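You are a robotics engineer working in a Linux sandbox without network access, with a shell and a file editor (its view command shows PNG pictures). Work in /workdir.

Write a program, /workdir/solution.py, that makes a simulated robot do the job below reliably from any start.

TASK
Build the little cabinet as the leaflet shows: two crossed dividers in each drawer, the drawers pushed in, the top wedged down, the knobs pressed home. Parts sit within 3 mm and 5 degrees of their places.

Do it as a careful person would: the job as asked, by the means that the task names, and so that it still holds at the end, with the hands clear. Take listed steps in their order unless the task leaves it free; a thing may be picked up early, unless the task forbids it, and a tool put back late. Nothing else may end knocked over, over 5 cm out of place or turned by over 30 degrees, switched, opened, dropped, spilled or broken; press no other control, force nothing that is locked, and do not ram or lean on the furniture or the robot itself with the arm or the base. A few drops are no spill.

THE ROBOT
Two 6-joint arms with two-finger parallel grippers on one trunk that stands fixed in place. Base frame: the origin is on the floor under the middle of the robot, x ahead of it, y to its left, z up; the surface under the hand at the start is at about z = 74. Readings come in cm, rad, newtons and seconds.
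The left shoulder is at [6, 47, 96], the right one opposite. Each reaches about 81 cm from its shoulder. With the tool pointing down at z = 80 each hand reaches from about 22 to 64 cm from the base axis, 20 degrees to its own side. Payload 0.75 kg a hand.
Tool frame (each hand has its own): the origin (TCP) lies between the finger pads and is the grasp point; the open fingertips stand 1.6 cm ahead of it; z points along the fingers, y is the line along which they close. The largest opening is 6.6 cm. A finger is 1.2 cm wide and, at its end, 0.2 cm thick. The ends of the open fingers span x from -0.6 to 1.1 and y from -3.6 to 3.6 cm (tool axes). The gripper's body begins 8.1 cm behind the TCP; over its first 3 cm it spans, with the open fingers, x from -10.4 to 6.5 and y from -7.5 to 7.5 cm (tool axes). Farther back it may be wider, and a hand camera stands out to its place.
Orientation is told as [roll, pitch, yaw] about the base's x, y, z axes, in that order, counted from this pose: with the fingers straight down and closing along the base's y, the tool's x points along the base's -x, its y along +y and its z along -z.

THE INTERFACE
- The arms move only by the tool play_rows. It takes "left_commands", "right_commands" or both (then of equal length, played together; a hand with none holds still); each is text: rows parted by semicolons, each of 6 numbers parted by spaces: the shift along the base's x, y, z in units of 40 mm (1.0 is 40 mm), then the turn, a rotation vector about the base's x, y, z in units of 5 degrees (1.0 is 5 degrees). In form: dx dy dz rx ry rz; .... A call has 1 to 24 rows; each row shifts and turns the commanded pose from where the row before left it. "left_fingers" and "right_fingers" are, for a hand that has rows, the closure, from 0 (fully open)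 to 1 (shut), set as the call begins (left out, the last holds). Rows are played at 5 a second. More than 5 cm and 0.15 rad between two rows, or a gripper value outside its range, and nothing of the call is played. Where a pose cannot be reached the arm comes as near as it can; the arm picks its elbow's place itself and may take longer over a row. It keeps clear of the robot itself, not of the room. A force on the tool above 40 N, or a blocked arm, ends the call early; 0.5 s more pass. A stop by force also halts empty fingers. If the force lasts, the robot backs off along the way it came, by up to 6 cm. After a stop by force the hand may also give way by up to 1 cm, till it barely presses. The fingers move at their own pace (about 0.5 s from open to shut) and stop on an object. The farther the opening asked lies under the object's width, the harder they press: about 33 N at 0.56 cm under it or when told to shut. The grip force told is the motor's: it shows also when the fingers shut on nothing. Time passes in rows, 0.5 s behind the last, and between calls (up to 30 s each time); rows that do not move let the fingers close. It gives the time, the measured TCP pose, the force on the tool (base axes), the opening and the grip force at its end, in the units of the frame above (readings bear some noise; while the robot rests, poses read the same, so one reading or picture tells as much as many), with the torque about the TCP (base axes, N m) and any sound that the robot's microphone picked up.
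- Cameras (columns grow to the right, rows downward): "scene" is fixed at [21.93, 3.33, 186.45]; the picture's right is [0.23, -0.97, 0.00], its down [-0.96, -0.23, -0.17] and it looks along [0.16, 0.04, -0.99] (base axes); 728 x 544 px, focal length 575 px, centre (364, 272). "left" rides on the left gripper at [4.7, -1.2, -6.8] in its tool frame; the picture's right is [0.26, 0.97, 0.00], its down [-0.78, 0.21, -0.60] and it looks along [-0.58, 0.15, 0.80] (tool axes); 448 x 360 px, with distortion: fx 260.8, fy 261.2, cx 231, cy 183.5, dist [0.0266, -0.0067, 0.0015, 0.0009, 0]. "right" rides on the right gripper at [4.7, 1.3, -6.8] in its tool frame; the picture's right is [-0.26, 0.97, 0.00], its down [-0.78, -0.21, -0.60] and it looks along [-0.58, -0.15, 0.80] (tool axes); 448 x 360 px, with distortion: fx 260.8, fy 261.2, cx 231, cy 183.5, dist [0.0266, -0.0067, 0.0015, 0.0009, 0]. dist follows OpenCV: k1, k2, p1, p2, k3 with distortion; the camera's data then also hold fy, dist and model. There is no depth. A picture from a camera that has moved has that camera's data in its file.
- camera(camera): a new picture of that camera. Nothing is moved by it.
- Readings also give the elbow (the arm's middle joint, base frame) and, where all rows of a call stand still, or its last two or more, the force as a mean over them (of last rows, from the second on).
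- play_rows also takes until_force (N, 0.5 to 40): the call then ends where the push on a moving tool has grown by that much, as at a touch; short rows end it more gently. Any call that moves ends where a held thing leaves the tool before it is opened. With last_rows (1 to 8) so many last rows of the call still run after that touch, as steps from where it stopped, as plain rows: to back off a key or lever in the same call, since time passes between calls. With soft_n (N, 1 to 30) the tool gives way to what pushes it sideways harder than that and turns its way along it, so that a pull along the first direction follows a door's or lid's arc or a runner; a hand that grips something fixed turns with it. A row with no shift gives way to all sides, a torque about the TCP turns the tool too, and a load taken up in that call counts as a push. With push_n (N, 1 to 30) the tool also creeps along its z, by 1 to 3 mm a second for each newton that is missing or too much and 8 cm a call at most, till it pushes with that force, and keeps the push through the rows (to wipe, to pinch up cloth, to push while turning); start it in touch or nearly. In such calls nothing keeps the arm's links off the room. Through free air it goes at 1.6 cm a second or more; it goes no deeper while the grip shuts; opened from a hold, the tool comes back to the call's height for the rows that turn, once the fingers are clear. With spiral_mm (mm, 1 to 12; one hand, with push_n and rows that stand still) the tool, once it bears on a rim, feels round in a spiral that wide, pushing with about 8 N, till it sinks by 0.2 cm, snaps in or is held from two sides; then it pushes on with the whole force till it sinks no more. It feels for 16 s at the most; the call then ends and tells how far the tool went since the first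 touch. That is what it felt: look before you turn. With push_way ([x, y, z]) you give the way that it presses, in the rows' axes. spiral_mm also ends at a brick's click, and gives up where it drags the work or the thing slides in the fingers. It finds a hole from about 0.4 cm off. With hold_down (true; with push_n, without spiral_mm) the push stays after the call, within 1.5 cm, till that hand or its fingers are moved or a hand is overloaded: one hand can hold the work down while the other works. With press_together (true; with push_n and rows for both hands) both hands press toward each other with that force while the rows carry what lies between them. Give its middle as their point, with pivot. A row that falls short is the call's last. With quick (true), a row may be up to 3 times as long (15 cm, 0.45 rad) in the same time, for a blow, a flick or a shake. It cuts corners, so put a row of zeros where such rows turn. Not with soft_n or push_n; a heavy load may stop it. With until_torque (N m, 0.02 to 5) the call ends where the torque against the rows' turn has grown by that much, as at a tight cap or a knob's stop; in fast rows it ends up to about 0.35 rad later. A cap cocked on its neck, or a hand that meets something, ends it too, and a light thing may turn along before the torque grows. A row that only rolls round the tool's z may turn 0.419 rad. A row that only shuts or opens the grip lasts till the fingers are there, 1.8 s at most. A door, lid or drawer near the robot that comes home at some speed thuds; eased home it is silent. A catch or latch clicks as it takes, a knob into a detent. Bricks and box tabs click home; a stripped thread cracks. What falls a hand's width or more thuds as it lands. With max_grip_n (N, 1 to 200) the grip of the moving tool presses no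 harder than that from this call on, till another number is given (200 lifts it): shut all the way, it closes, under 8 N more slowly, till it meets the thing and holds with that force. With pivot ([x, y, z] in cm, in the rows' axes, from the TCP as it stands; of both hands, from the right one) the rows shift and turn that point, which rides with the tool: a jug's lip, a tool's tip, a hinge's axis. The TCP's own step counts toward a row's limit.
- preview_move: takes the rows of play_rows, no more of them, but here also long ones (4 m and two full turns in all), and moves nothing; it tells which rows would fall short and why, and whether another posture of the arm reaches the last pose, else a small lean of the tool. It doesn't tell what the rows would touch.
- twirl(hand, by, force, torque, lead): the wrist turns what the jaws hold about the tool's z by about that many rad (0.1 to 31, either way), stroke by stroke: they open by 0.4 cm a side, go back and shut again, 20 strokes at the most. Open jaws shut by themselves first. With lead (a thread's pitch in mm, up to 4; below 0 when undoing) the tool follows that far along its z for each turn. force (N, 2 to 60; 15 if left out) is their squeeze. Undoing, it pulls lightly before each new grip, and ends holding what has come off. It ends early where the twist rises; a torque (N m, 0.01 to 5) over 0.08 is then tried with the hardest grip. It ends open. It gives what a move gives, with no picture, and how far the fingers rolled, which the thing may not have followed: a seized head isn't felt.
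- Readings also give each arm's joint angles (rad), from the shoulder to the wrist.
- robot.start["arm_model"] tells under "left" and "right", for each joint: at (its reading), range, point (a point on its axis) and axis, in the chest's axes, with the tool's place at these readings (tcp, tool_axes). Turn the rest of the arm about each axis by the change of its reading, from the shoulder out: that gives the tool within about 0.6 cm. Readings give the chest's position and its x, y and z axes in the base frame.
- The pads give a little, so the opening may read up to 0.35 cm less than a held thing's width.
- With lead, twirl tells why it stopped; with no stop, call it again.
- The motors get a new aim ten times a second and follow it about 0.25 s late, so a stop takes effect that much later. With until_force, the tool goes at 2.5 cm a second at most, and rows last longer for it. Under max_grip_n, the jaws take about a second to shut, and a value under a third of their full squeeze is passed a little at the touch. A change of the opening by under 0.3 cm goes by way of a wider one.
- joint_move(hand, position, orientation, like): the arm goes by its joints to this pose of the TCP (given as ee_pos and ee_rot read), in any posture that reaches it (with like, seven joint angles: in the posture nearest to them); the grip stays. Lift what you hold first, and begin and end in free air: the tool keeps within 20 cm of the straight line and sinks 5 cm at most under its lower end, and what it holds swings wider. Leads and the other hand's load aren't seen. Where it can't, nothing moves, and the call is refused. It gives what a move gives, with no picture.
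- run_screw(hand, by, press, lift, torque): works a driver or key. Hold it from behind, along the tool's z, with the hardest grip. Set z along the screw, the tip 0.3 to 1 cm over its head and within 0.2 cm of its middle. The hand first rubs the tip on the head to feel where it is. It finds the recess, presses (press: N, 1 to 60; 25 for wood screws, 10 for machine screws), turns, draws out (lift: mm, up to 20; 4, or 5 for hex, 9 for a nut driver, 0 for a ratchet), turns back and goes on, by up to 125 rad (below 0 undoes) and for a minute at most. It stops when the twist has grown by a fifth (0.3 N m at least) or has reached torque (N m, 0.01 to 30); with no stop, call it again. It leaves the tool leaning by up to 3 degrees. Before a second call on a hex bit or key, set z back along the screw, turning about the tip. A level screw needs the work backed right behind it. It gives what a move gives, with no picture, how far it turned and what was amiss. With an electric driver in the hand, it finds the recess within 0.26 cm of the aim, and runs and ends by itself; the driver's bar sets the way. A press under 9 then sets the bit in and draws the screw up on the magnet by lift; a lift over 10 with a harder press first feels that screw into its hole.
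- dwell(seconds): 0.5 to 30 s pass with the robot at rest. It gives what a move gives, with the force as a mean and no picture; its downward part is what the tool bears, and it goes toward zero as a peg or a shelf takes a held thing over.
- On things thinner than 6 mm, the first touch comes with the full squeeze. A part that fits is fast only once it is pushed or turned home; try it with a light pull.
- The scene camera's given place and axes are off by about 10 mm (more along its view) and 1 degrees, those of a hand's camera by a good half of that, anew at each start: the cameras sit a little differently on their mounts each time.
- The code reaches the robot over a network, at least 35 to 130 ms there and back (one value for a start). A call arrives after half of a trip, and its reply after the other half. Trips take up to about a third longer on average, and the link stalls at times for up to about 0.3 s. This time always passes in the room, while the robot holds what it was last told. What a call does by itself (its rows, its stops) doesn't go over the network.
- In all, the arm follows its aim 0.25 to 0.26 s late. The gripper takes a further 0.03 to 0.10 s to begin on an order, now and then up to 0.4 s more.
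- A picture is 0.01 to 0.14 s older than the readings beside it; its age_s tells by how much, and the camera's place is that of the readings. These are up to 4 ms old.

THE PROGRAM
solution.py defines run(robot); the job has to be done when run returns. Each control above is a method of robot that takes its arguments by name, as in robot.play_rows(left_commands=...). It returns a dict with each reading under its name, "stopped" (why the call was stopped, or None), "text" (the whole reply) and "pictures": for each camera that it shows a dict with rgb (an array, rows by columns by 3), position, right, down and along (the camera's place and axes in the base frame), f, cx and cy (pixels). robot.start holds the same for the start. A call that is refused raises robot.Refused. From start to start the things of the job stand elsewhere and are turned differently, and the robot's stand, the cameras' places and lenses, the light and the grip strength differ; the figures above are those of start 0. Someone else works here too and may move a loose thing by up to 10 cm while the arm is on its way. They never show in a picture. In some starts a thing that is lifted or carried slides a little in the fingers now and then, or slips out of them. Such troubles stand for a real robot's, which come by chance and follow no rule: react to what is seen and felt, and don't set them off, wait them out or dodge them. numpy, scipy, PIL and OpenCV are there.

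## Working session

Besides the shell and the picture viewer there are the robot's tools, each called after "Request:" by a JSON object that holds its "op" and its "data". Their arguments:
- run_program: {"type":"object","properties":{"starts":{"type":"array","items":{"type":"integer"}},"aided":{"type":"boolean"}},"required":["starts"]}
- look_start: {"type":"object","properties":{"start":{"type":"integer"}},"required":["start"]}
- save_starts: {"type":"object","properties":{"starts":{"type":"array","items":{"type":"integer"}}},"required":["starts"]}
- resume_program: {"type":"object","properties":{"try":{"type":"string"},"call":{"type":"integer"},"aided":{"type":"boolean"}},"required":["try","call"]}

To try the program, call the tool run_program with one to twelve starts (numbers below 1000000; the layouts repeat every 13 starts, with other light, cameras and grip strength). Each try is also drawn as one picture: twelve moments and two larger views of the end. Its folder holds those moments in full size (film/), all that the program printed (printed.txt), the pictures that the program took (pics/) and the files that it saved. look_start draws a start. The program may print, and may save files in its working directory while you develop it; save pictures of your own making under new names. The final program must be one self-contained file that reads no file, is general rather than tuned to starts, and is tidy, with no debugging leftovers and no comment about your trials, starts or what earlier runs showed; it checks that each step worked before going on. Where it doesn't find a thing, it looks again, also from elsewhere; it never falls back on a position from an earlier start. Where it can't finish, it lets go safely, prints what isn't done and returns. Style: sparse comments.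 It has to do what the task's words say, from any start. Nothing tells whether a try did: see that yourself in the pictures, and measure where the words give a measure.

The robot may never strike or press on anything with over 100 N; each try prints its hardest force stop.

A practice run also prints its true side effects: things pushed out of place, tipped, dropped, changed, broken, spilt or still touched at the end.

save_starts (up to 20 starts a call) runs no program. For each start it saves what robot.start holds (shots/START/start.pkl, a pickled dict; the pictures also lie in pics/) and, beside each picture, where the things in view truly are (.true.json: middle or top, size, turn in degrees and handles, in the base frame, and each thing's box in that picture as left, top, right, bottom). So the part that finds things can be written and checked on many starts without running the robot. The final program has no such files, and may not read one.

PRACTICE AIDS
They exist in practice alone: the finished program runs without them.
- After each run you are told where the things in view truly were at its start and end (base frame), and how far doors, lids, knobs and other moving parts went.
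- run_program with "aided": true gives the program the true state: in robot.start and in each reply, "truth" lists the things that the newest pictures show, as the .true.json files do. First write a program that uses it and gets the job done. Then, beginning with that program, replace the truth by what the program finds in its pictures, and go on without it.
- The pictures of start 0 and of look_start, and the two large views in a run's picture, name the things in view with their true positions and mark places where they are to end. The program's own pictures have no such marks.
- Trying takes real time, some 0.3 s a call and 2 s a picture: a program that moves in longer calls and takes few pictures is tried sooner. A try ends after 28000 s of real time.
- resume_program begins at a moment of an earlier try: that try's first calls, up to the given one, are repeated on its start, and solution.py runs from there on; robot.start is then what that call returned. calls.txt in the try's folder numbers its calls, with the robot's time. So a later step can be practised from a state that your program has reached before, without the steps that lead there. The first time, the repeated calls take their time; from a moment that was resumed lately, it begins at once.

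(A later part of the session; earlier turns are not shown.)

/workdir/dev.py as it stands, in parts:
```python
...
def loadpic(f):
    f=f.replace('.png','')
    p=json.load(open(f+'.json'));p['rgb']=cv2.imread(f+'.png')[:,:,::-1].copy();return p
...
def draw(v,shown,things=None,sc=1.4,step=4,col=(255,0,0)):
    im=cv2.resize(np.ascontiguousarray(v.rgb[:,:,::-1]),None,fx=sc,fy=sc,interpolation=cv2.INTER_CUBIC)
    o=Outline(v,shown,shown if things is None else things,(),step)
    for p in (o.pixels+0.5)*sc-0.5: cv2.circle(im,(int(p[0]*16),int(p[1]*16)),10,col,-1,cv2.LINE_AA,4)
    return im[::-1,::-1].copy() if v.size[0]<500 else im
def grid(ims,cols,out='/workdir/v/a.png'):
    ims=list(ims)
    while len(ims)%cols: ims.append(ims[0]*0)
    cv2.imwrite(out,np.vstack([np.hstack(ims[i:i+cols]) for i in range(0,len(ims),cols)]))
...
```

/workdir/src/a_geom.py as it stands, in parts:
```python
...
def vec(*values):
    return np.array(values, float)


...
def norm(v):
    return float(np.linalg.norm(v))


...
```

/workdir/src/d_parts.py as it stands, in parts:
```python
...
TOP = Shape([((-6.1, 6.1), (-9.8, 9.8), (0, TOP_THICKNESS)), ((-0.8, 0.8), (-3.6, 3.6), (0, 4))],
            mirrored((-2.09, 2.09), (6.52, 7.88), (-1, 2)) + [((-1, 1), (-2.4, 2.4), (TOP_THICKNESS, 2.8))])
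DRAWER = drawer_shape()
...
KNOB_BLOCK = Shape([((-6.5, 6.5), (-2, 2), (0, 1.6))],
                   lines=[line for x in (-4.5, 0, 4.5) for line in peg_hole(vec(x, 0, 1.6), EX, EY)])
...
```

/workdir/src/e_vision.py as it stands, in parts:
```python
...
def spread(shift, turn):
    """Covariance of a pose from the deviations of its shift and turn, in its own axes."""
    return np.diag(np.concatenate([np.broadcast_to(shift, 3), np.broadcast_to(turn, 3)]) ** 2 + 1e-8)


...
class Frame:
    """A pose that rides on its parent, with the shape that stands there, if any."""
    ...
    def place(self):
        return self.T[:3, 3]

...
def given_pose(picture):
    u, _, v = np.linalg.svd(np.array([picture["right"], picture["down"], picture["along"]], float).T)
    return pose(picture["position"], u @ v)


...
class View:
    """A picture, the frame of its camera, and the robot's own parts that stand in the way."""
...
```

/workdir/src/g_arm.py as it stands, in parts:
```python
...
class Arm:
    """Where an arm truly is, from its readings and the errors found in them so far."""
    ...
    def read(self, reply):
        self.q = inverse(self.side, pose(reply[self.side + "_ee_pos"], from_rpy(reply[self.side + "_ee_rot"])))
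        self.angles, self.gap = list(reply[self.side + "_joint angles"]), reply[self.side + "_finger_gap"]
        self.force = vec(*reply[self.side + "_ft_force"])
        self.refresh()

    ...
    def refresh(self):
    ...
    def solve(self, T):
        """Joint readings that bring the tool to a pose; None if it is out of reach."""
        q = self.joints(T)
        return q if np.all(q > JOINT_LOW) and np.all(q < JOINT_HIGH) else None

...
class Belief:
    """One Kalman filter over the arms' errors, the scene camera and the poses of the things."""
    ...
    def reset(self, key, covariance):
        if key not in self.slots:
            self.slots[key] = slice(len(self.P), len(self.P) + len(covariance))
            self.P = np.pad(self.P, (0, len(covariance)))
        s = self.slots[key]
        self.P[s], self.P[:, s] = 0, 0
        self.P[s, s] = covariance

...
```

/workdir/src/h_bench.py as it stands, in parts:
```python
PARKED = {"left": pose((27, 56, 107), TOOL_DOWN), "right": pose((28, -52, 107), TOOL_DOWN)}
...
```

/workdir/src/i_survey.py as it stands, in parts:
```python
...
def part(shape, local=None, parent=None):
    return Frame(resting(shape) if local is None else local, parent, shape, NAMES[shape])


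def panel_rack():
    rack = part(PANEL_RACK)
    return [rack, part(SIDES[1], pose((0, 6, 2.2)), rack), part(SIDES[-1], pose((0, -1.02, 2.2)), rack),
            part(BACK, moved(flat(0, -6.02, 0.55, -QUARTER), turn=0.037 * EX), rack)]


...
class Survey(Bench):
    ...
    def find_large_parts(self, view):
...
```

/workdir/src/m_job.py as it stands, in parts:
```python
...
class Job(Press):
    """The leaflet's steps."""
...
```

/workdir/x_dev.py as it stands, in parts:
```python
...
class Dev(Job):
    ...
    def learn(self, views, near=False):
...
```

Request:
{"op": "run_program", "data": {"starts": [41,30,33,35,36,37,47,31]}}

```text
start 41: the program ran to its end; ended at 2038 s after 1149 calls; force stops 0; side effects: none; picture: runs/042_start41/film.png
truly, at the start (base frame, cm): cabinet foot middle [45.1, 6.9, 75.1], turned -82.0 degrees; cabinet side middle [51.3, -7.9, 83.7], turned -90.0 degrees; cabinet side middle [51.3, -14.1, 83.7], turned -90.0 degrees; cabinet back middle [51.3, -19.7, 81.0], turned 0.0 degrees; cabinet top middle [34.2, -15.9, 76.0], turned -87.0 degrees; tusk wedge middle [62.3, -24.1, 74.6], turned 17.0 degrees; tusk wedge middle [62.6, 10.8, 74.6], turned -61.0 degrees; drawer box middle [31.8, 26.3, 75.8], turned -81.0 degrees; long divider middle [30.6, 44.0, 76.1], turned -90.0 degrees; short divider middle [35.0, 44.0, 76.1], turned -90.0 degrees; drawer box middle [44.8, 25.9, 75.8], turned -86.0 degrees; long divider middle [39.6, 44.0, 76.1], turned -90.0 degrees; short divider middle [44.0, 44.0, 76.1], turned -90.0 degrees; drawer box middle [60.5, 27.6, 75.8], turned -91.0 degrees; long divider middle [48.6, 44.0, 76.1], turned -90.0 degrees; short divider middle [53.0, 44.0, 76.1], turned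 -90.0 degrees
truly, at the end (base frame, cm): cabinet foot middle [46.0, 6.6, 75.1], turned -87.0 degrees; cabinet side middle [45.7, 13.4, 83.7], turned -87.0 degrees; cabinet side middle [46.4, -0.3, 83.7], turned -87.0 degrees; cabinet top middle [46.0, 6.6, 91.2], turned -87.0 degrees; tusk wedge middle [46.4, -1.0, 91.0], turned -87.0 degrees; tusk wedge middle [45.6, 14.0, 91.0], turned 93.0 degrees; drawer box middle [45.6, 6.6, 78.0], turned -87.0 degrees; drawer box middle [45.6, 6.6, 82.6], turned -87.0 degrees; drawer box middle [45.6, 6.5, 87.2], turned -87.0 degrees; drawer knob middle [40.2, 6.3, 78.3], turned -75.0 degrees; drawer knob middle [53.2, -24.4, 75.1], turned 20.0 degrees; drawer knob middle [40.2, 6.3, 82.8], turned -87.0 degrees; small frame middle [35.3, -83.0, 76.3], turned -90.0 degrees
begin 72; foot 86; sideL 39; sideR 48; (the back sticks) (the back is not where it was) (the back is not where it was) back 186; div0l 44; div0s 36; div1l 57; div1s 39; div2l 31; div2s 31; drawer0 72; drawer1 56; drawer2 44; top 45; wedge1 76; wedge-1 84; knob0 141; (the knob is not to be seen in the hand) knob1 151; (no knob is to be seen) (no knob is to be seen) (no knob is to be seen) (no knob is to be seen) (no knob is to be seen) (no knob is to be seen) (no knob is to be seen) knob2 TROUBLE the knob is not where it was; check 17;

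start 30: the program ran to its end; ended at 1569 s after 964 calls; force stops 0; side effects: none; picture: runs/042_start30/film.png
truly, at the start (base frame, cm): cabinet foot middle [42.3, 7.9, 75.1], turned 63.0 degrees; cabinet side middle [51.3, -7.8, 83.7], turned -90.0 degrees; cabinet side middle [51.3, -14.1, 83.7], turned -90.0 degrees; cabinet back middle [51.3, -19.7, 81.0], turned 0.0 degrees; cabinet top middle [34.1, -15.0, 76.0], turned -90.0 degrees; tusk wedge middle [65.7, -19.2, 74.6], turned -130.0 degrees; tusk wedge middle [56.9, 3.7, 74.6], turned 7.0 degrees; drawer box middle [31.7, 29.1, 75.8], turned -96.0 degrees; long divider middle [30.5, 44.0, 76.1], turned -90.0 degrees; short divider middle [35.0, 44.0, 76.1], turned -90.0 degrees; drawer box middle [45.0, 27.7, 75.8], turned -89.0 degrees; long divider middle [39.5, 44.0, 76.1], turned -90.0 degrees; short divider middle [44.0, 44.0, 76.1], turned -90.0 degrees; drawer box middle [58.2, 27.5, 75.8], turned -90.0 degrees; long divider middle [48.5, 44.0, 76.1], turned -90.0 degrees; short divider middle [53.0, 44.0, 76.1], turned -90.0 degrees
truly, at the end (base frame, cm): cabinet foot middle [43.7, 7.8, 75.1], turned 93.0 degrees; cabinet side middle [43.4, 14.7, 83.7], turned -87.0 degrees; cabinet side middle [44.0, 1.0, 83.7], turned -87.0 degrees; cabinet top middle [43.7, 7.9, 91.2], turned -87.0 degrees; tusk wedge middle [44.0, 0.5, 91.0], turned -89.0 degrees; tusk wedge middle [43.3, 15.4, 91.0], turned 93.0 degrees; drawer box middle [43.3, 7.8, 87.2], turned -87.0 degrees; drawer box middle [43.2, 7.9, 78.0], turned -87.0 degrees; drawer box middle [43.3, 7.8, 82.6], turned -87.0 degrees; drawer knob middle [37.9, 7.7, 78.2], turned 87.0 degrees; drawer knob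 middle [37.9, 7.5, 87.4], turned -90.0 degrees; drawer knob middle [37.9, 7.5, 82.8], turned 103.0 degrees; small frame middle [35.3, -83.0, 76.3], turned -90.0 degrees
begin 69; foot 81; sideL 32; sideR 46; back 116; div0l 44; div0s 41; div1l 36; div1s 30; div2l 38; div2s 38; drawer0 80; drawer1 69; drawer2 40; top 64; wedge1 74; wedge-1 66; knob0 146; knob1 178; (no knob is to be seen) (no grip brings the knob to its place) knob2 232; check 33;

start 33: the program ran to its end; ended at 1178 s after 757 calls; force stops 0; side effects: cb knob1 is still touched; picture: runs/042_start33/film.png
truly, at the start (base frame, cm): cabinet foot middle [38.8, 2.4, 75.1], turned -66.0 degrees; cabinet side middle [56.3, -12.9, 83.7], turned -90.0 degrees; cabinet side middle [56.3, -19.1, 83.7], turned -90.0 degrees; cabinet back middle [56.3, -24.7, 81.0], turned 0.0 degrees; cabinet top middle [38.6, -22.8, 76.0], turned -85.0 degrees; tusk wedge middle [44.4, -45.8, 74.6], turned -31.0 degrees; tusk wedge middle [57.6, -31.0, 74.6], turned 51.0 degrees; drawer box middle [37.5, 23.0, 75.8], turned -87.0 degrees; long divider middle [35.6, 39.0, 76.1], turned -90.0 degrees; short divider middle [40.0, 39.0, 76.1], turned -90.0 degrees; drawer box middle [49.9, 23.7, 75.8], turned -95.0 degrees; long divider middle [44.6, 39.0, 76.1], turned -90.0 degrees; short divider middle [49.0, 39.0, 76.1], turned -90.0 degrees; drawer box middle [63.4, 22.0, 75.8], turned -94.0 degrees; long divider middle [53.6, 39.0, 76.1], turned -90.0 degrees; short divider middle [58.0, 39.0, 76.1], turned -90.0 degrees
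truly, at the end (base frame, cm): cabinet foot middle [41.7, 3.0, 75.1], turned -88.0 degrees; cabinet side middle [41.5, 9.9, 83.7], turned -88.0 degrees; cabinet side middle [41.9, -3.8, 83.7], turned -88.0 degrees; cabinet top middle [41.7, 3.0, 91.2], turned -88.0 degrees; tusk wedge middle [41.5, 10.4, 91.0], turned 92.0 degrees; tusk wedge middle [41.9, -4.5, 91.0], turned -89.0 degrees; drawer box middle [41.3, 3.0, 82.6], turned -88.0 degrees; drawer box middle [41.3, 3.0, 78.0], turned -88.0 degrees; drawer box middle [41.3, 3.0, 87.2], turned -88.0 degrees; drawer knob middle [62.9, -42.6, 74.9], turned -173.0 degrees; drawer knob middle [28.7, -51.4, 105.8], turned 44.0 degrees; drawer knob middle [35.8, 2.9, 78.3], turned -90.0 degrees
begin 66; foot 54; sideL 39; sideR 29; back 56; div0l 50; div0s 30; div1l 39; div1s 37; div2l 48; div2s 70; drawer0 50; drawer1 58; drawer2 42; top 51; wedge1 128; wedge-1 63; knob0 125; (no grip brings the knob to its place) (the knob is not to be seen in the hand) (the knob is not to be seen in the hand) (the knob is not to be seen in the hand) (the knob is not to be seen in the hand) (the knob is not to be seen in the hand) (the knob is not to be seen in the hand) knob1 TROUBLE the knob is not to be seen in the hand; (the knob is not to be seen in the hand) (the knob is not to be seen in the hand) (the knob is not to be seen in the hand) (the knob is not to be seen in the hand) (the knob is not to be seen in the hand) (the knob is not to be seen in the hand) (the knob is not to be seen in the hand) knob2 TROUBLE the knob is not to be seen in the hand; check 23;

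start 35: the program ran to its end; ended at 5 s after 3 calls; force stops 0; side effects: none; picture: runs/042_start35/film.png
truly, at the start (base frame, cm): cabinet foot middle [36.3, 3.6, 75.1], turned -35.0 degrees; cabinet side middle [46.3, -12.8, 83.7], turned -90.0 degrees; cabinet side middle [46.3, -19.1, 83.7], turned -90.0 degrees; cabinet back middle [46.3, -24.7, 81.0], turned 0.0 degrees; cabinet top middle [27.0, -21.2, 76.0], turned -92.0 degrees; tusk wedge middle [32.7, -47.8, 74.6], turned 5.0 degrees; tusk wedge middle [46.4, -49.4, 74.6], turned 9.0 degrees; drawer box middle [25.5, 22.6, 75.8], turned -91.0 degrees; long divider middle [25.5, 39.0, 76.1], turned -90.0 degrees; short divider middle [30.0, 39.0, 76.1], turned -90.0 degrees; drawer box middle [40.0, 23.1, 75.8], turned -80.0 degrees; long divider middle [34.5, 39.0, 76.1], turned -90.0 degrees; short divider middle [39.0, 39.0, 76.1], turned -90.0 degrees; drawer box middle [52.7, 22.4, 75.8], turned -88.0 degrees; long divider middle [43.5, 39.0, 76.1], turned -90.0 degrees; short divider middle [48.0, 39.0, 76.1], turned -90.0 degrees
truly, at the end (base frame, cm): cabinet foot middle [36.3, 3.6, 75.1], turned -35.0 degrees; cabinet side middle [46.3, -12.8, 83.7], turned -90.0 degrees; cabinet side middle [46.3, -19.1, 83.7], turned -90.0 degrees; cabinet back middle [46.3, -24.7, 81.0], turned 0.0 degrees; cabinet top middle [27.0, -21.2, 76.0], turned -92.0 degrees; tusk wedge middle [32.7, -47.8, 74.6], turned 5.0 degrees; tusk wedge middle [46.4, -49.4, 74.6], turned 9.0 degrees; drawer box middle [25.5, 22.6, 75.8], turned -91.0 degrees; long divider middle [25.5, 39.0, 76.1], turned -90.0 degrees; short divider middle [30.0, 39.0, 76.1], turned -90.0 degrees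; drawer box middle [40.0, 23.1, 75.8], turned -80.0 degrees; long divider middle [34.5, 39.0, 76.1], turned -90.0 degrees; short divider middle [39.0, 39.0, 76.1], turned -90.0 degrees; drawer box middle [52.7, 22.4, 75.8], turned -88.0 degrees; long divider middle [43.5, 39.0, 76.1], turned -90.0 degrees; short divider middle [48.0, 39.0, 76.1], turned -90.0 degrees
begin TROUBLE the panel rack is not to be seen;

start 36: the program ran to its end; ended at 1624 s after 994 calls; force stops 0; side effects: none; picture: runs/042_start36/film.png
truly, at the start (base frame, cm): cabinet foot middle [49.7, 4.9, 75.1], turned 96.0 degrees; cabinet side middle [51.3, -7.9, 83.7], turned -90.0 degrees; cabinet side middle [51.3, -14.1, 83.7], turned -90.0 degrees; cabinet back middle [51.3, -19.7, 81.0], turned 0.0 degrees; cabinet top middle [34.5, -10.7, 76.0], turned -89.0 degrees; tusk wedge middle [49.9, -30.9, 74.6], turned -76.0 degrees; tusk wedge middle [28.1, -33.1, 74.6], turned 126.0 degrees; drawer box middle [32.6, 28.5, 75.8], turned -92.0 degrees; long divider middle [30.6, 44.0, 76.1], turned -90.0 degrees; short divider middle [35.0, 44.0, 76.1], turned -90.0 degrees; drawer box middle [46.5, 28.0, 75.8], turned -92.0 degrees; long divider middle [39.6, 44.0, 76.1], turned -90.0 degrees; short divider middle [44.0, 44.0, 76.1], turned -90.0 degrees; drawer box middle [60.8, 26.0, 75.8], turned -116.0 degrees; long divider middle [48.6, 44.0, 76.1], turned -90.0 degrees; short divider middle [53.0, 44.0, 76.1], turned -90.0 degrees
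truly, at the end (base frame, cm): cabinet foot middle [49.9, 8.2, 75.1], turned 91.0 degrees; cabinet side middle [49.9, 15.1, 83.7], turned -89.0 degrees; cabinet side middle [50.0, 1.4, 83.7], turned -89.0 degrees; cabinet top middle [49.9, 8.2, 91.2], turned -89.0 degrees; tusk wedge middle [49.8, 15.6, 91.0], turned 90.0 degrees; tusk wedge middle [50.0, 0.7, 91.0], turned -90.0 degrees; drawer box middle [49.5, 8.2, 78.0], turned -89.0 degrees; drawer box middle [49.5, 8.2, 82.6], turned -89.0 degrees; drawer box middle [49.5, 8.3, 87.2], turned -89.0 degrees; drawer knob middle [44.1, 8.3, 87.4], turned -110.0 degrees; drawer knob middle [44.1, 8.2, 82.8], turned 89.0 degrees; drawer knob middle [44.1, 8.1, 78.2], turned -95.0 degrees; small frame middle [35.3, -83.0, 76.3], turned -90.0 degrees
begin 69; foot 46; sideL 44; sideR 41; back 97; div0l 38; div0s 34; div1l 41; div1s 38; div2l 66; div2s 43; drawer0 86; drawer1 62; drawer2 48; top 46; wedge1 116; wedge-1 81; knob0 139; (the knob is not where it was) knob1 174; (no knob is to be seen) (no grip brings the knob to its place) (no grip brings the knob to its place) knob2 263; check 38;

start 37: the program ran to its end; ended at 1532 s after 956 calls; force stops 0; side effects: none; picture: runs/042_start37/film.png
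truly, at the start (base frame, cm): cabinet foot middle [40.4, 12.1, 75.1], turned 156.0 degrees; cabinet side middle [51.3, -2.8, 83.7], turned -90.0 degrees; cabinet side middle [51.3, -9.1, 83.7], turned -90.0 degrees; cabinet back middle [51.3, -14.7, 81.0], turned 0.0 degrees; cabinet top middle [32.8, -10.3, 76.0], turned -97.0 degrees; tusk wedge middle [56.3, 13.2, 74.6], turned 19.0 degrees; tusk wedge middle [55.9, -22.3, 74.6], turned -15.0 degrees; drawer box middle [32.5, 34.1, 75.8], turned -92.0 degrees; long divider middle [30.5, 49.0, 76.1], turned -90.0 degrees; short divider middle [35.0, 49.0, 76.1], turned -90.0 degrees; drawer box middle [45.8, 32.1, 75.8], turned -90.0 degrees; long divider middle [39.5, 49.0, 76.1], turned -90.0 degrees; short divider middle [44.0, 49.0, 76.1], turned -90.0 degrees; drawer box middle [60.1, 34.2, 75.8], turned -70.0 degrees; long divider middle [48.5, 49.0, 76.1], turned -90.0 degrees; short divider middle [53.0, 49.0, 76.1], turned -90.0 degrees
truly, at the end (base frame, cm): cabinet foot middle [44.2, 12.0, 75.1], turned 89.0 degrees; cabinet side middle [44.3, 18.8, 83.7], turned -90.0 degrees; cabinet side middle [44.2, 5.1, 83.7], turned -91.0 degrees; cabinet top middle [44.2, 12.0, 91.2], turned -91.0 degrees; tusk wedge middle [44.3, 19.6, 91.0], turned 90.0 degrees; tusk wedge middle [44.1, 4.5, 91.0], turned -91.0 degrees; drawer box middle [43.8, 12.0, 87.2], turned -91.0 degrees; drawer box middle [43.8, 12.0, 78.0], turned -91.0 degrees; drawer box middle [43.8, 12.0, 82.6], turned -91.0 degrees; drawer knob middle [38.4, 12.1, 87.4], turned -94.0 degrees; drawer knob middle [38.4, 12.1, 78.2], turned -91.0 degrees; drawer knob middle [38.4, 12.1, 82.8], turned 89.0 degrees; glue bottle middle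 [12.0, 89.8, 112.5], turned 0.0 degrees; small frame middle [35.3, -78.0, 76.3], turned -90.0 degrees
begin 70; foot 94; sideL 44; sideR 46; back 110; div0l 44; div0s 47; div1l 59; div1s 41; div2l 32; div2s 34; drawer0 70; drawer1 65; drawer2 49; top 52; wedge1 60; wedge-1 130; knob0 136; knob1 154; knob2 141; check 40;

start 47: the program ran to its end; ended at 5 s after 3 calls; force stops 0; side effects: none; picture: runs/042_start47/film.png
truly, at the start (base frame, cm): cabinet foot middle [49.1, 0.2, 75.1], turned 176.0 degrees; cabinet side middle [46.3, -12.8, 83.7], turned -90.0 degrees; cabinet side middle [46.3, -19.1, 83.7], turned -90.0 degrees; cabinet back middle [46.3, -24.7, 81.0], turned 0.0 degrees; cabinet top middle [30.5, -20.1, 76.0], turned -91.0 degrees; tusk wedge middle [40.0, -44.0, 74.6], turned 98.0 degrees; tusk wedge middle [24.2, -45.2, 74.6], turned -65.0 degrees; drawer box middle [26.8, 21.7, 75.8], turned -100.0 degrees; long divider middle [25.5, 39.0, 76.1], turned -90.0 degrees; short divider middle [30.0, 39.0, 76.1], turned -90.0 degrees; drawer box middle [41.1, 22.3, 75.8], turned -98.0 degrees; long divider middle [34.5, 39.0, 76.1], turned -90.0 degrees; short divider middle [39.0, 39.0, 76.1], turned -90.0 degrees; drawer box middle [54.2, 17.5, 75.8], turned -96.0 degrees; long divider middle [43.5, 39.0, 76.1], turned -90.0 degrees; short divider middle [48.0, 39.0, 76.1], turned -90.0 degrees
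truly, at the end (base frame, cm): cabinet foot middle [49.1, 0.2, 75.1], turned 176.0 degrees; cabinet side middle [46.3, -12.8, 83.7], turned -90.0 degrees; cabinet side middle [46.3, -19.1, 83.7], turned -90.0 degrees; cabinet back middle [46.3, -24.7, 81.0], turned 0.0 degrees; cabinet top middle [30.5, -20.1, 76.0], turned -91.0 degrees; tusk wedge middle [40.0, -44.0, 74.6], turned 98.0 degrees; tusk wedge middle [24.2, -45.2, 74.6], turned -65.0 degrees; drawer box middle [26.8, 21.7, 75.8], turned -100.0 degrees; long divider middle [25.5, 39.0, 76.1], turned -90.0 degrees; short divider middle [30.0, 39.0, 76.1], turned -90.0 degrees; drawer box middle [41.1, 22.3, 75.8], turned -98.0 degrees; long divider middle [34.5, 39.0, 76.1], turned -90.0 degrees; short divider middle [39.0, 39.0, 76.1], turned -90.0 degrees; drawer box middle [54.2, 17.5, 75.8], turned -96.0 degrees; long divider middle [43.5, 39.0, 76.1], turned -90.0 degrees; short divider middle [48.0, 39.0, 76.1], turned -90.0 degrees
begin TROUBLE the drawer is not to be seen;

start 31: the program ran to its end; ended at 2110 s after 1022 calls; force stops 0; side effects: none; picture: runs/042_start31/film.png
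truly, at the start (base frame, cm): cabinet foot middle [41.0, 9.1, 75.1], turned -153.0 degrees; cabinet side middle [51.3, -7.9, 83.7], turned -90.0 degrees; cabinet side middle [51.3, -14.1, 83.7], turned -90.0 degrees; cabinet back middle [51.3, -19.7, 81.0], turned 0.0 degrees; cabinet top middle [32.7, -14.7, 76.0], turned -91.0 degrees; tusk wedge middle [59.3, 5.8, 74.6], turned 142.0 degrees; tusk wedge middle [63.2, -4.7, 74.6], turned 179.0 degrees; drawer box middle [34.0, 29.0, 75.8], turned -88.0 degrees; long divider middle [30.6, 44.0, 76.1], turned -90.0 degrees; short divider middle [35.0, 44.0, 76.1], turned -90.0 degrees; drawer box middle [45.5, 27.5, 75.8], turned -90.0 degrees; long divider middle [39.6, 44.0, 76.1], turned -90.0 degrees; short divider middle [44.0, 44.0, 76.1], turned -90.0 degrees; drawer box middle [57.4, 28.2, 75.8], turned -92.0 degrees; long divider middle [48.6, 44.0, 76.1], turned -90.0 degrees; short divider middle [53.0, 44.0, 76.1], turned -90.0 degrees
truly, at the end (base frame, cm): cabinet foot middle [44.5, 8.8, 75.1], turned 90.0 degrees; cabinet side middle [44.6, 15.7, 83.7], turned -90.0 degrees; cabinet side middle [44.5, 2.0, 83.7], turned -90.0 degrees; cabinet top middle [44.5, 8.9, 91.2], turned -90.0 degrees; tusk wedge middle [44.5, 16.3, 91.0], turned 90.0 degrees; tusk wedge middle [28.8, 11.4, 74.4], turned 8.0 degrees; drawer box middle [44.1, 8.9, 78.0], turned -90.0 degrees; drawer box middle [44.1, 8.9, 82.6], turned -90.0 degrees; drawer box middle [44.0, 8.8, 87.2], turned -90.0 degrees; drawer knob middle [38.7, 8.9, 82.9], turned 97.0 degrees; drawer knob middle [38.6, 8.9, 78.3], turned 92.0 degrees; drawer knob middle [54.6, -22.9, 75.5], turned -70.0 degrees
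begin 67; foot 97; (a move failed: stopped in row 9 (left hand): the held thing left the tool; the commanded pose is now the measured one) (no grip brings the left side to its place) (no grip brings the left side to its place) (no grip brings the left side to its place) sideL 201; sideR 52; (a move failed: stopped in row 1 (right hand): the held thing left the tool; the commanded pose is now the measured one) (the fallen back is not to be seen) back 253; div0l 42; div0s 34; div1l 44; div1s 38; div2l 38; div2s 37; drawer0 77; drawer1 60; drawer2 47; top 41; (no grip brings the wedge to its place) (no grip brings the wedge to its place) (no grip brings the wedge to its place) (no grip brings the wedge to its place) (no grip brings the wedge to its place) wedge1 144; (no grip brings the wedge to its place) (no grip brings the wedge to its place) (no grip brings the wedge to its place) (no grip brings the wedge to its place) (no grip brings the wedge to its place) (no grip brings the wedge to its place) (no grip brings the wedge to its place) wedge-1 TROUBLE no grip brings the wedge to its place; knob0 136; knob1 143; (the knob is not where it was) (the knob is not where it was) (the knob is not where it was) (the knob is not where it was) (the knob is not where it was) (the knob is not where it was) (the knob is not where it was) knob2 TROUBLE the knob is not where it was; (a move failed: stopped in row 16 (right hand): the held thing left the tool; the commanded pose is now the measured one) (no grip brings the wedge to its place) (no grip brings the wedge to its place) (no grip brings the wedge to its place) check CRASH
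```

```bash
cd /workdir && python3 - <<'E'
import cv2,numpy as np
I=[cv2.imread(f'runs/042_start{s}/pics/003_scene.png') for s in (35,47)]
cv2.imwrite('v/a.png',cv2.resize(np.hstack(I),None,fx=1.25,fy=1.25,interpolation=cv2.INTER_CUBIC))
E
ls runs/042_start35/pics runs/042_start47
```

```text
runs/042_start35/pics:
000_left.json
000_left.png
000_right.json
000_right.png
000_scene.json
000_scene.png
003_scene.json
003_scene.png

runs/042_start47:
calls.txt
film
film.png
log.txt
pics
printed.txt
solution.py
```

View /workdir/v/a.png

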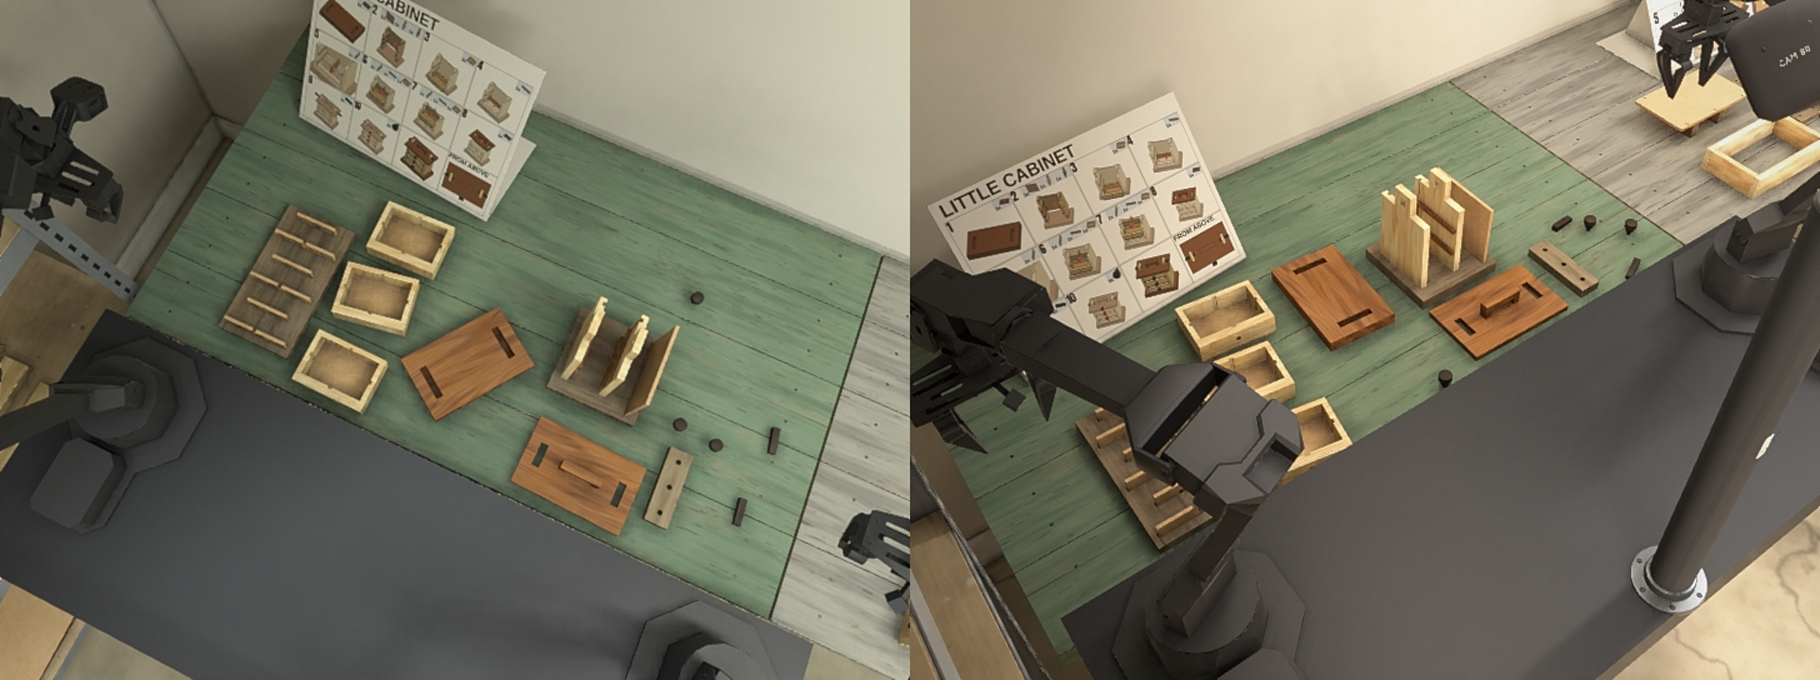

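Request:
{"op": "save_starts", "data": {"starts": [100,101,102,103,104,105,106,107,108,109,110,111,112,113,114,115,116,117,118,119]}}

```text
shots/100: start.pkl, pics/000_scene.true.json, pics/000_right.true.json, pics/000_left.true.json
shots/101: start.pkl, pics/000_scene.true.json, pics/000_right.true.json, pics/000_left.true.json
shots/102: start.pkl, pics/000_scene.true.json, pics/000_right.true.json, pics/000_left.true.json
shots/103: start.pkl, pics/000_scene.true.json, pics/000_right.true.json, pics/000_left.true.json
shots/104: start.pkl, pics/000_scene.true.json, pics/000_right.true.json, pics/000_left.true.json
shots/105: start.pkl, pics/000_scene.true.json, pics/000_right.true.json, pics/000_left.true.json
shots/106: start.pkl, pics/000_scene.true.json, pics/000_right.true.json, pics/000_left.true.json
shots/107: start.pkl, pics/000_scene.true.json, pics/000_right.true.json, pics/000_left.true.json
shots/108: start.pkl, pics/000_scene.true.json, pics/000_right.true.json, pics/000_left.true.json
shots/109: start.pkl, pics/000_scene.true.json, pics/000_right.true.json, pics/000_left.true.json
shots/110: start.pkl, pics/000_scene.true.json, pics/000_right.true.json, pics/000_left.true.json
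shots/111: start.pkl, pics/000_scene.true.json, pics/000_right.true.json, pics/000_left.true.json
shots/112: start.pkl, pics/000_scene.true.json, pics/000_right.true.json, pics/000_left.true.json
shots/113: start.pkl, pics/000_scene.true.json, pics/000_right.true.json, pics/000_left.true.json
shots/114: start.pkl, pics/000_scene.true.json, pics/000_right.true.json, pics/000_left.true.json
shots/115: start.pkl, pics/000_scene.true.json, pics/000_right.true.json, pics/000_left.true.json
shots/116: start.pkl, pics/000_scene.true.json, pics/000_right.true.json, pics/000_left.true.json
shots/117: start.pkl, pics/000_scene.true.json, pics/000_right.true.json, pics/000_left.true.json
shots/118: start.pkl, pics/000_scene.true.json, pics/000_right.true.json, pics/000_left.true.json
shots/119: start.pkl, pics/000_scene.true.json, pics/000_right.true.json, pics/000_left.true.json
```

```bash
cd /workdir && python3 - <<'E'
import json,glob,numpy as np
for f in sorted(glob.glob('shots/*/pics/000_scene.json'),key=lambda f:int(f.split('/')[1]))+sorted(glob.glob('runs/04[12]*/pics/000_scene.json')):
    p=json.load(open(f));print(f.split('/')[1][-8:],np.round(p['position']).astype(int),round(p['f']),end=' | ')
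E
```

```text
0 [ 22   3 186] 575 | 1 [ 20 -16 183] 515 | 2 [ -9  -7 214] 747 | 3 [  4  37 212] 733 | 4 [  8  32 217] 747 | 5 [  5 -47 221] 747 | 6 [ 19  12 187] 526 | 7 [ 33 -35 184] 482 | 8 [ 14   8 189] 548 | 9 [-22 -11 220] 747 | 10 [ -1  -3 185] 645 | 11 [  1  -4 185] 556 | 12 [ 14  22 196] 722 | 100 [  2   4 192] 679 | 101 [ 16  -5 190] 550 | 102 [ 13   9 190] 626 | 103 [ -4 -59 176] 617 | 104 [ 22   1 186] 531 | 105 [ 15  13 219] 747 | 106 [ 13 -23 182] 552 | 107 [ 22 -12 194] 515 | 108 [ 15 -12 184] 554 | 109 [ 27 -23 175] 551 | 110 [ -5 -19 217] 747 | 111 [ -4  11 216] 747 | 112 [-26  67 190] 747 | 113 [-13 -26 221] 747 | 114 [ -1  -7 184] 632 | 115 [ 24  20 192] 620 | 116 [  8  37 219] 747 | 117 [ 17  -6 185] 533 | 118 [ 30   2 187] 572 | 119 [ 24  -9 187] 493 | _start28 [ -5 -25 213] 747 | _start29 [  9 -15 227] 744 | _start30 [-12  13 213] 747 | _start31 [ 16   5 180] 478 | _start33 [ 29  23 186] 583 | _start35 [  7  -5 193] 544 | _start36 [  0   0 185] 646 | _start37 [  9 -16 185] 533 | _start41 [ 14 -26 181] 544 | _start47 [-42  60 184] 747 | 
```

```bash
cd /workdir && python3 - <<'E'
import cv2,numpy as np
I=[]
for s in (103,112,113,109,116,111):
    im=cv2.resize(cv2.imread(f'shots/{s}/pics/000_scene.png'),(600,448));cv2.putText(im,str(s),(5,18),0,0.6,(0,255,255),2);I.append(im)
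cv2.imwrite('v/a.png',np.vstack([np.hstack(I[:3]),np.hstack(I[3:])]))
E
```

```text
(no output)
```

View /workdir/v/a.png

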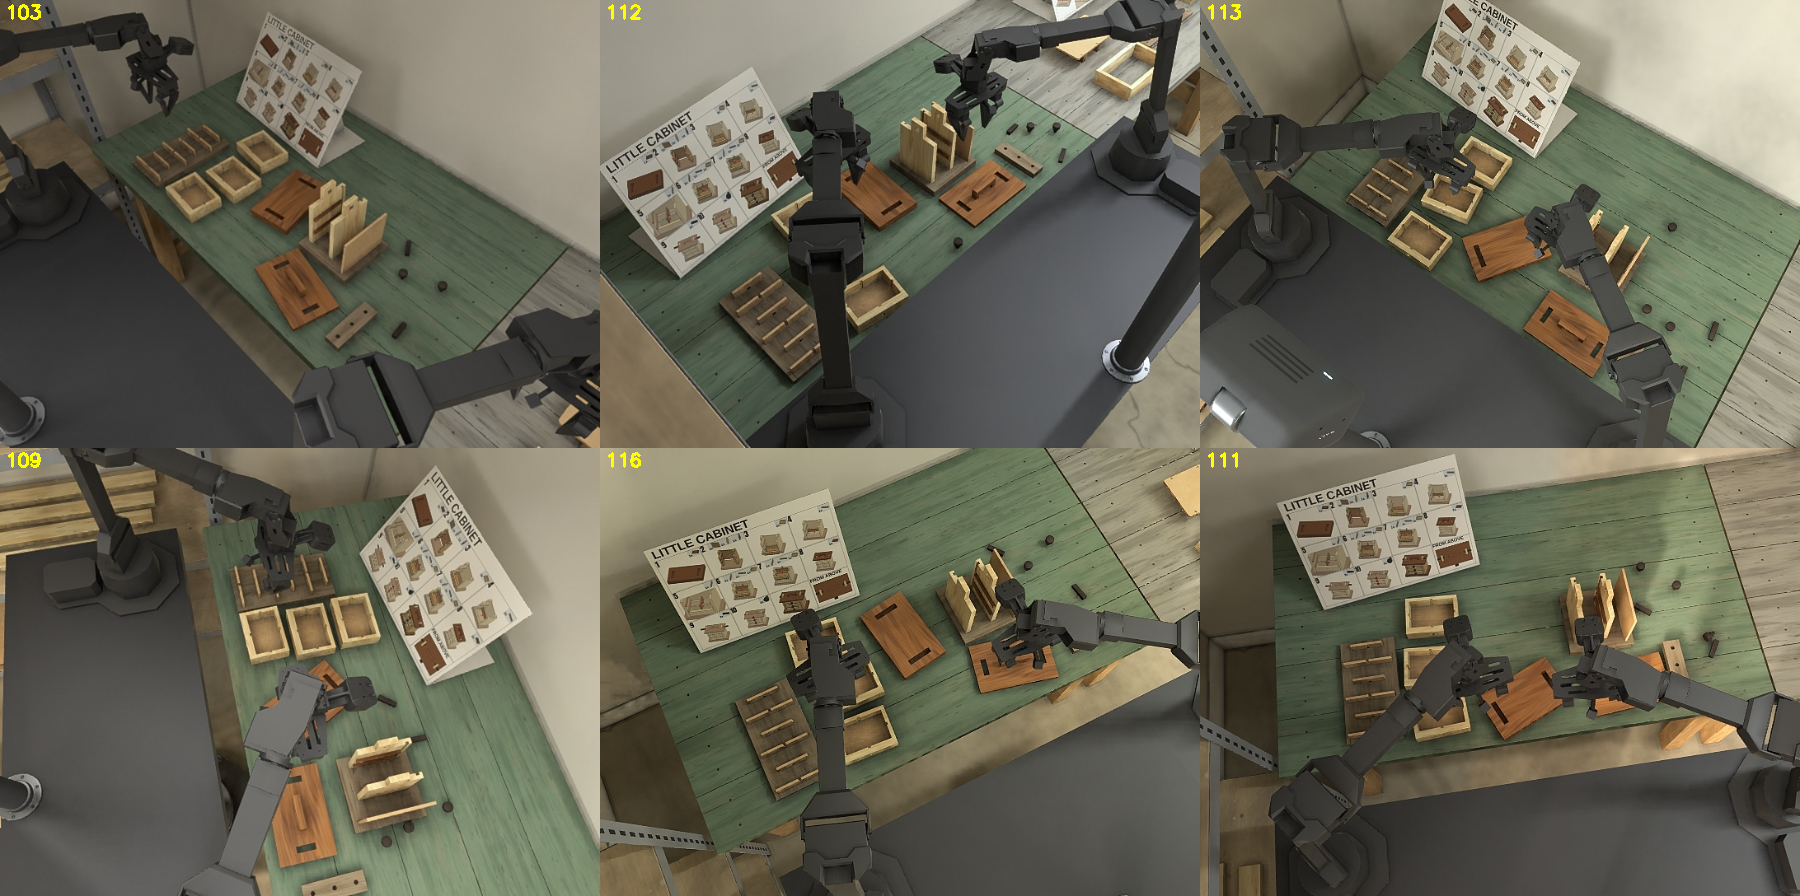

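```bash
cd /workdir && cat src/b_kin.py | sed -n 1,12p; cat > t49.py <<'E'
exec(open('/workdir/dev.py').read())
def bare(p):
    j=Job.__new__(Job);j.left,j.right=j.arms=[Arm('left'),Arm('right')];j.belief=Belief(j.arms);j.things=[];j.spots=[];j.fixtures=[]
    j.scene_camera=Frame(given_pose(p));j.belief.reset(j.scene_camera,spread((0.8,0.8,1.3),0.015))
    for a in j.arms: a.q=a.solve(PARKED[a.side]);a.refresh()
    return j
if __name__=='__main__':
  ims=[]
  for d in sys.argv[1:]:
    p=loadpic(d+'/pics/003_scene');j=bare(p);v=View(p,j.scene_camera,j.left.body+j.right.body);out=[]
    sp=j.spot
    def spot(view,members,*a,**k):
        m=sp(view,members,*a,**k);out.append('%s %.2f %s'%(members[0].name[:5],m,members[0].place[:2].round(0)));global last;last=members;return m
    j.spot=spot
    try: j.find_large_parts(v);last=[]
    except Trouble as e: out.append(str(e))
    print(d[5:],' | '.join(out));ims.append(draw(v,j.things+last,sc=2 if len(sys.argv)<3 else 1.2))
  grid(ims[:4],min(2,len(ims)))
E
python3 t49.py runs/042_start35
```

```text
UPPER_ARM, UPPER_BEND, FOREARM, HAND_LENGTH = math.hypot(5.955, 30.0), math.atan2(5.955, 30.0), 30.0, 19.98
SHOULDER = {"left": vec(6, 47, 96), "right": vec(6, -47, 96)}
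JOINT_LOW = vec(-1.9, -1.6, 0.52, -2.9, 0.16, -3.0)
JOINT_HIGH = vec(1.9, 1.17, 2.9, 2.9, 2.1, 3.0)


def forward(side, q):
    """Tool pose, and the point and axis of each joint."""
    R0 = rot(EZ * q[0])
    R1 = R0 @ rot(EY * (q[1] + UPPER_BEND))
    R2 = R0 @ rot(EY * (q[1] + q[2]))
    R3 = R2 @ rot(EZ * q[3])
042_start35 drawe 0.59 [39. 25.] | drawe 0.60 [52. 24.] | drawe 0.57 [24. 24.] | top 0.77 [ 25. -21.] | foot 0.67 [35.  5.] | foot 0.73 [ 24. -21.] | top 0.54 [35.  5.] | panel 0.55 [ 45. -19.] | the panel rack is not to be seen
```

View /workdir/v/a.png

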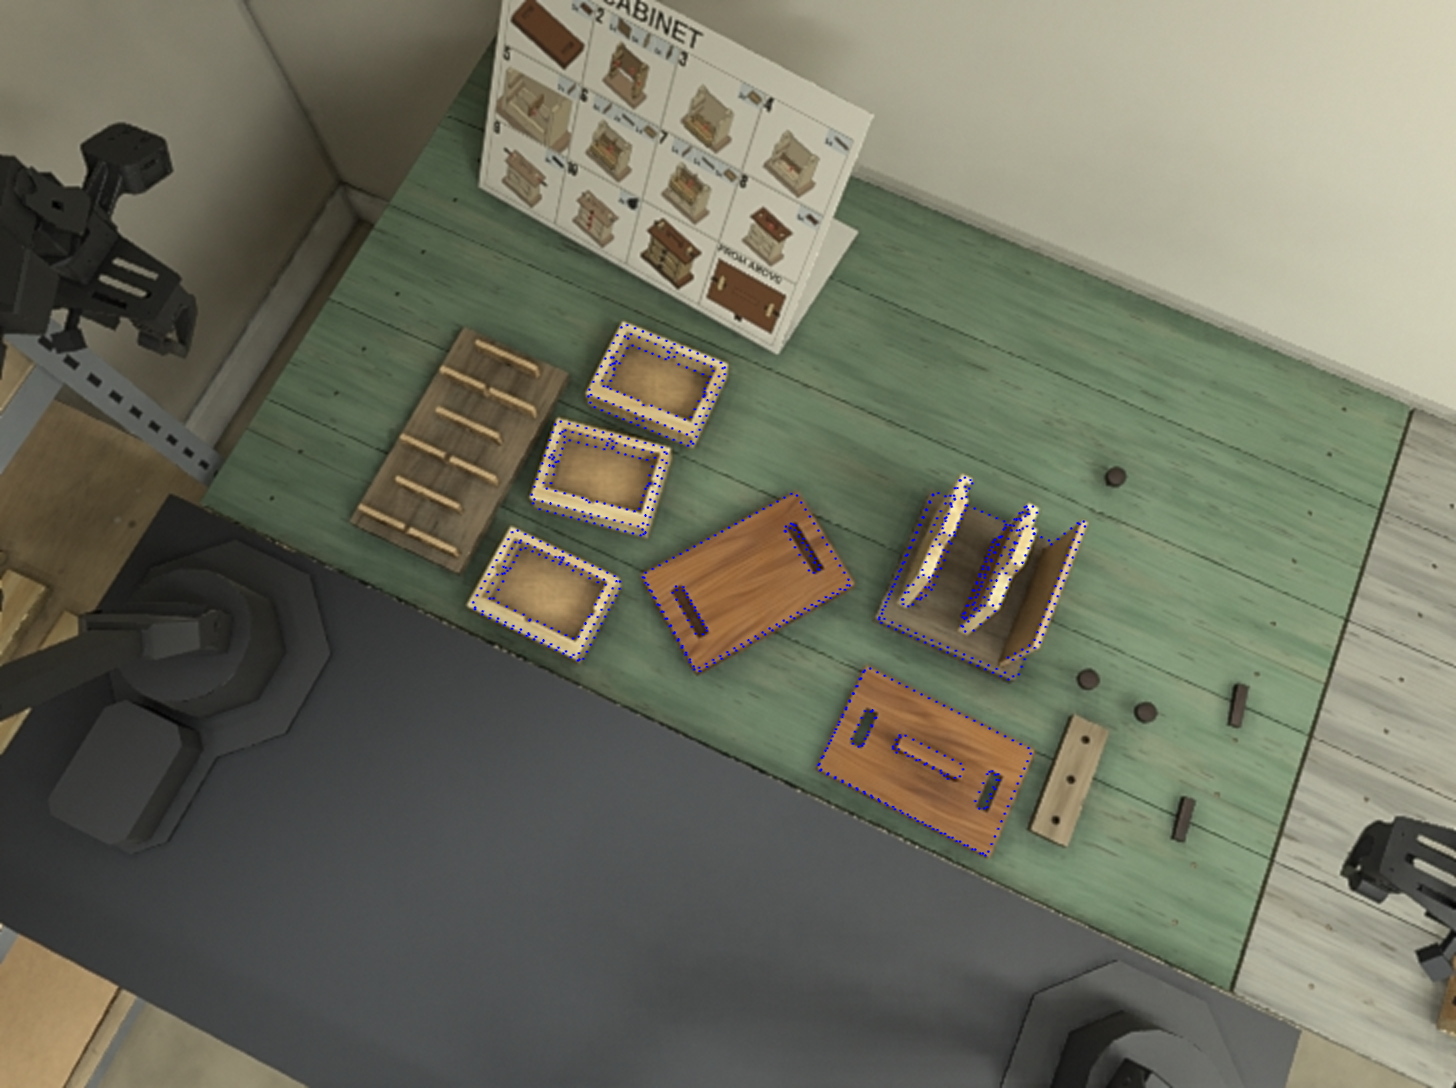

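```bash
cd /workdir && cat > t50.py <<'E'
exec(open('/workdir/t49.py').read().split("if __name__")[0])
seen={}
for d in sorted(glob.glob('runs/0[34]*_start*')):
    if os.path.exists(d+'/pics/003_scene.png'): seen[d.split('start')[1]]=d
for s,d in list(seen.items())[int(sys.argv[1])::2]:
    p=loadpic(d+'/pics/003_scene');j=bare(p);v=View(p,j.scene_camera,j.left.body+j.right.body);out=[]
    sp=j.spot
    def spot(view,members,*a,**k):
        m=sp(view,members,*a,**k);out.append('%s%.2f'%(members[0].name[:2],m));return max(m,0.551+m/100)
    j.spot=spot
    j.find_large_parts(v);m=j.learn([v])
    wrong=[sp(v,M,range(0,360,5) if M[0].shape is DRAWER else range(-20,21,5)) for M in ([part(DRAWER)],[part(TOP)],panel_rack(),[part(KNOB_BLOCK)])]
    print(s,'%.1f'%(p['f']/norm(vec(*p['position'])-(45,0,74))),' '.join(out),'| after',' '.join('%.2f'%x for t,x in m.items() if t.parent is None),'| wrong',np.round(wrong,2))
E
(python3 t50.py 0 > v/o0.txt & python3 t50.py 1 > v/o1.txt; wait); cat v/o0.txt v/o1.txt
```

```text
0 5.0 dr0.91 dr0.88 dr0.87 to0.81 fo0.84 fo0.84 to0.81 pa0.72 di0.87 bl0.88 | after 0.93 0.89 0.86 0.90 0.89 0.80 0.91 0.90 | wrong [0.54 0.51 0.44 0.68]
12 5.7 dr0.87 dr0.86 dr0.86 to0.87 fo0.87 fo0.87 to0.87 pa0.82 di0.67 bl0.92 | after 0.91 0.91 0.86 0.85 0.86 0.88 0.69 0.93 | wrong [0.5  0.51 0.43 0.47]
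6 4.5 dr0.81 dr0.80 dr0.77 to0.87 fo0.81 fo0.82 to0.67 pa0.76 di0.74 bl0.94 | after 0.89 0.89 0.85 0.88 0.87 0.85 0.86 0.97 | wrong [0.45 0.56 0.45 0.51]
2 5.0 dr0.89 dr0.89 dr0.90 to0.89 fo0.90 fo0.90 to0.89 pa0.85 di0.86 bl0.85 | after 0.90 0.90 0.90 0.91 0.92 0.88 0.90 0.83 | wrong [0.52 0.63 0.44 0.54]
4 4.9 dr0.91 dr0.92 dr0.85 to0.86 fo0.94 fo0.94 to0.86 pa0.86 di0.93 bl0.93 | after 0.93 0.91 0.83 0.86 0.94 0.88 0.93 0.93 | wrong [0.54 0.53 0.44 0.57]
28 5.0 dr0.86 dr0.87 dr0.82 to0.89 fo0.81 fo0.81 to0.89 pa0.72 di0.83 bl0.96 | after 0.89 0.90 0.87 0.92 0.85 0.84 0.86 0.96 | wrong [0.54 0.56 0.39 0.5 ]
30 5.0 dr0.85 dr0.84 dr0.79 to0.83 fo0.86 fo0.86 to0.83 pa0.79 di0.77 bl0.90 | after 0.87 0.87 0.85 0.86 0.88 0.86 0.86 0.94 | wrong [0.51 0.52 0.4  0.53]
33 5.0 dr0.86 dr0.75 dr0.76 to0.74 fo0.60 fo0.60 to0.74 pa0.67 di0.73 bl0.83 | after 0.91 0.80 0.81 0.90 0.84 0.82 0.90 0.86 | wrong [0.45 0.51 0.41 0.61]
36 5.4 dr0.88 dr0.85 dr0.85 to0.73 fo0.77 fo0.77 to0.73 pa0.69 di0.83 bl0.81 | after 0.91 0.89 0.89 0.85 0.92 0.83 0.86 0.83 | wrong [0.51 0.51 0.39 0.49]
41 4.8 dr0.89 dr0.88 dr0.88 to0.81 fo0.81 fo0.81 to0.81 pa0.75 di0.84 bl0.94 | after 0.91 0.90 0.91 0.83 0.85 0.80 0.88 0.95 | wrong [0.55 0.54 0.47 0.65]
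1 4.5 dr0.89 dr0.90 dr0.82 to0.83 fo0.79 fo0.79 to0.83 pa0.80 di0.83 bl0.83 | after 0.89 0.91 0.84 0.88 0.78 0.87 0.83 0.85 | wrong [0.54 0.59 0.46 0.6 ]
5 4.7 dr0.89 dr0.90 dr0.86 to0.77 fo0.83 fo0.83 to0.77 pa0.79 di0.84 bl0.83 | after 0.91 0.91 0.89 0.78 0.85 0.83 0.86 0.84 | wrong [0.54 0.51 0.47 0.57]
8 4.6 dr0.86 dr0.82 dr0.78 to0.80 fo0.93 fo0.93 to0.80 pa0.77 di0.77 bl0.96 | after 0.90 0.88 0.82 0.85 0.94 0.87 0.82 0.96 | wrong [0.5  0.63 0.44 0.54]
3 4.9 dr0.83 dr0.83 dr0.83 to0.89 fo0.82 fo0.82 to0.89 pa0.81 di0.86 bl0.94 | after 0.86 0.87 0.89 0.92 0.91 0.89 0.95 0.92 | wrong [0.54 0.54 0.45 0.56]
7 4.2 dr0.82 dr0.78 dr0.75 to0.88 fo0.66 fo0.87 to0.61 pa0.78 di0.72 bl0.94 | after 0.92 0.88 0.85 0.95 0.75 0.82 0.89 0.97 | wrong [0.55 0.59 0.46 0.6 ]
29 4.7 dr0.91 dr0.86 dr0.74 to0.86 fo0.83 fo0.83 to0.86 pa0.77 di0.77 bl0.82 | after 0.91 0.90 0.78 0.86 0.82 0.82 0.79 0.78 | wrong [0.52 0.55 0.42 0.68]
31 4.3 dr0.92 dr0.89 dr0.85 to0.86 fo0.82 fo0.82 to0.86 pa0.80 di0.82 bl0.87 | after 0.93 0.91 0.84 0.86 0.83 0.82 0.82 0.90 | wrong [0.6  0.61 0.5  0.63]
35 4.3 dr0.59 dr0.60 dr0.57 to0.77 fo0.67 fo0.73 to0.54 pa0.55 di0.54 bl0.80 | after 0.83 0.88 0.76 0.84 0.83 0.82 0.80 0.88 | wrong [0.5  0.48 0.41 0.51]
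37 4.5 dr0.87 dr0.88 dr0.82 to0.87 fo0.86 fo0.86 to0.87 pa0.79 di0.82 bl0.89 | after 0.88 0.89 0.84 0.86 0.90 0.87 0.88 0.90 | wrong [0.52 0.57 0.44 0.56]
47 4.9 dr0.79 dr0.46 dr0.78 to0.83 fo0.88 fo0.88 to0.83 pa0.81 di0.40 bl0.90 | after 0.83 0.52 0.83 0.86 0.93 0.84 0.40 0.95 | wrong [0.59 0.46 0.4  0.54]
```

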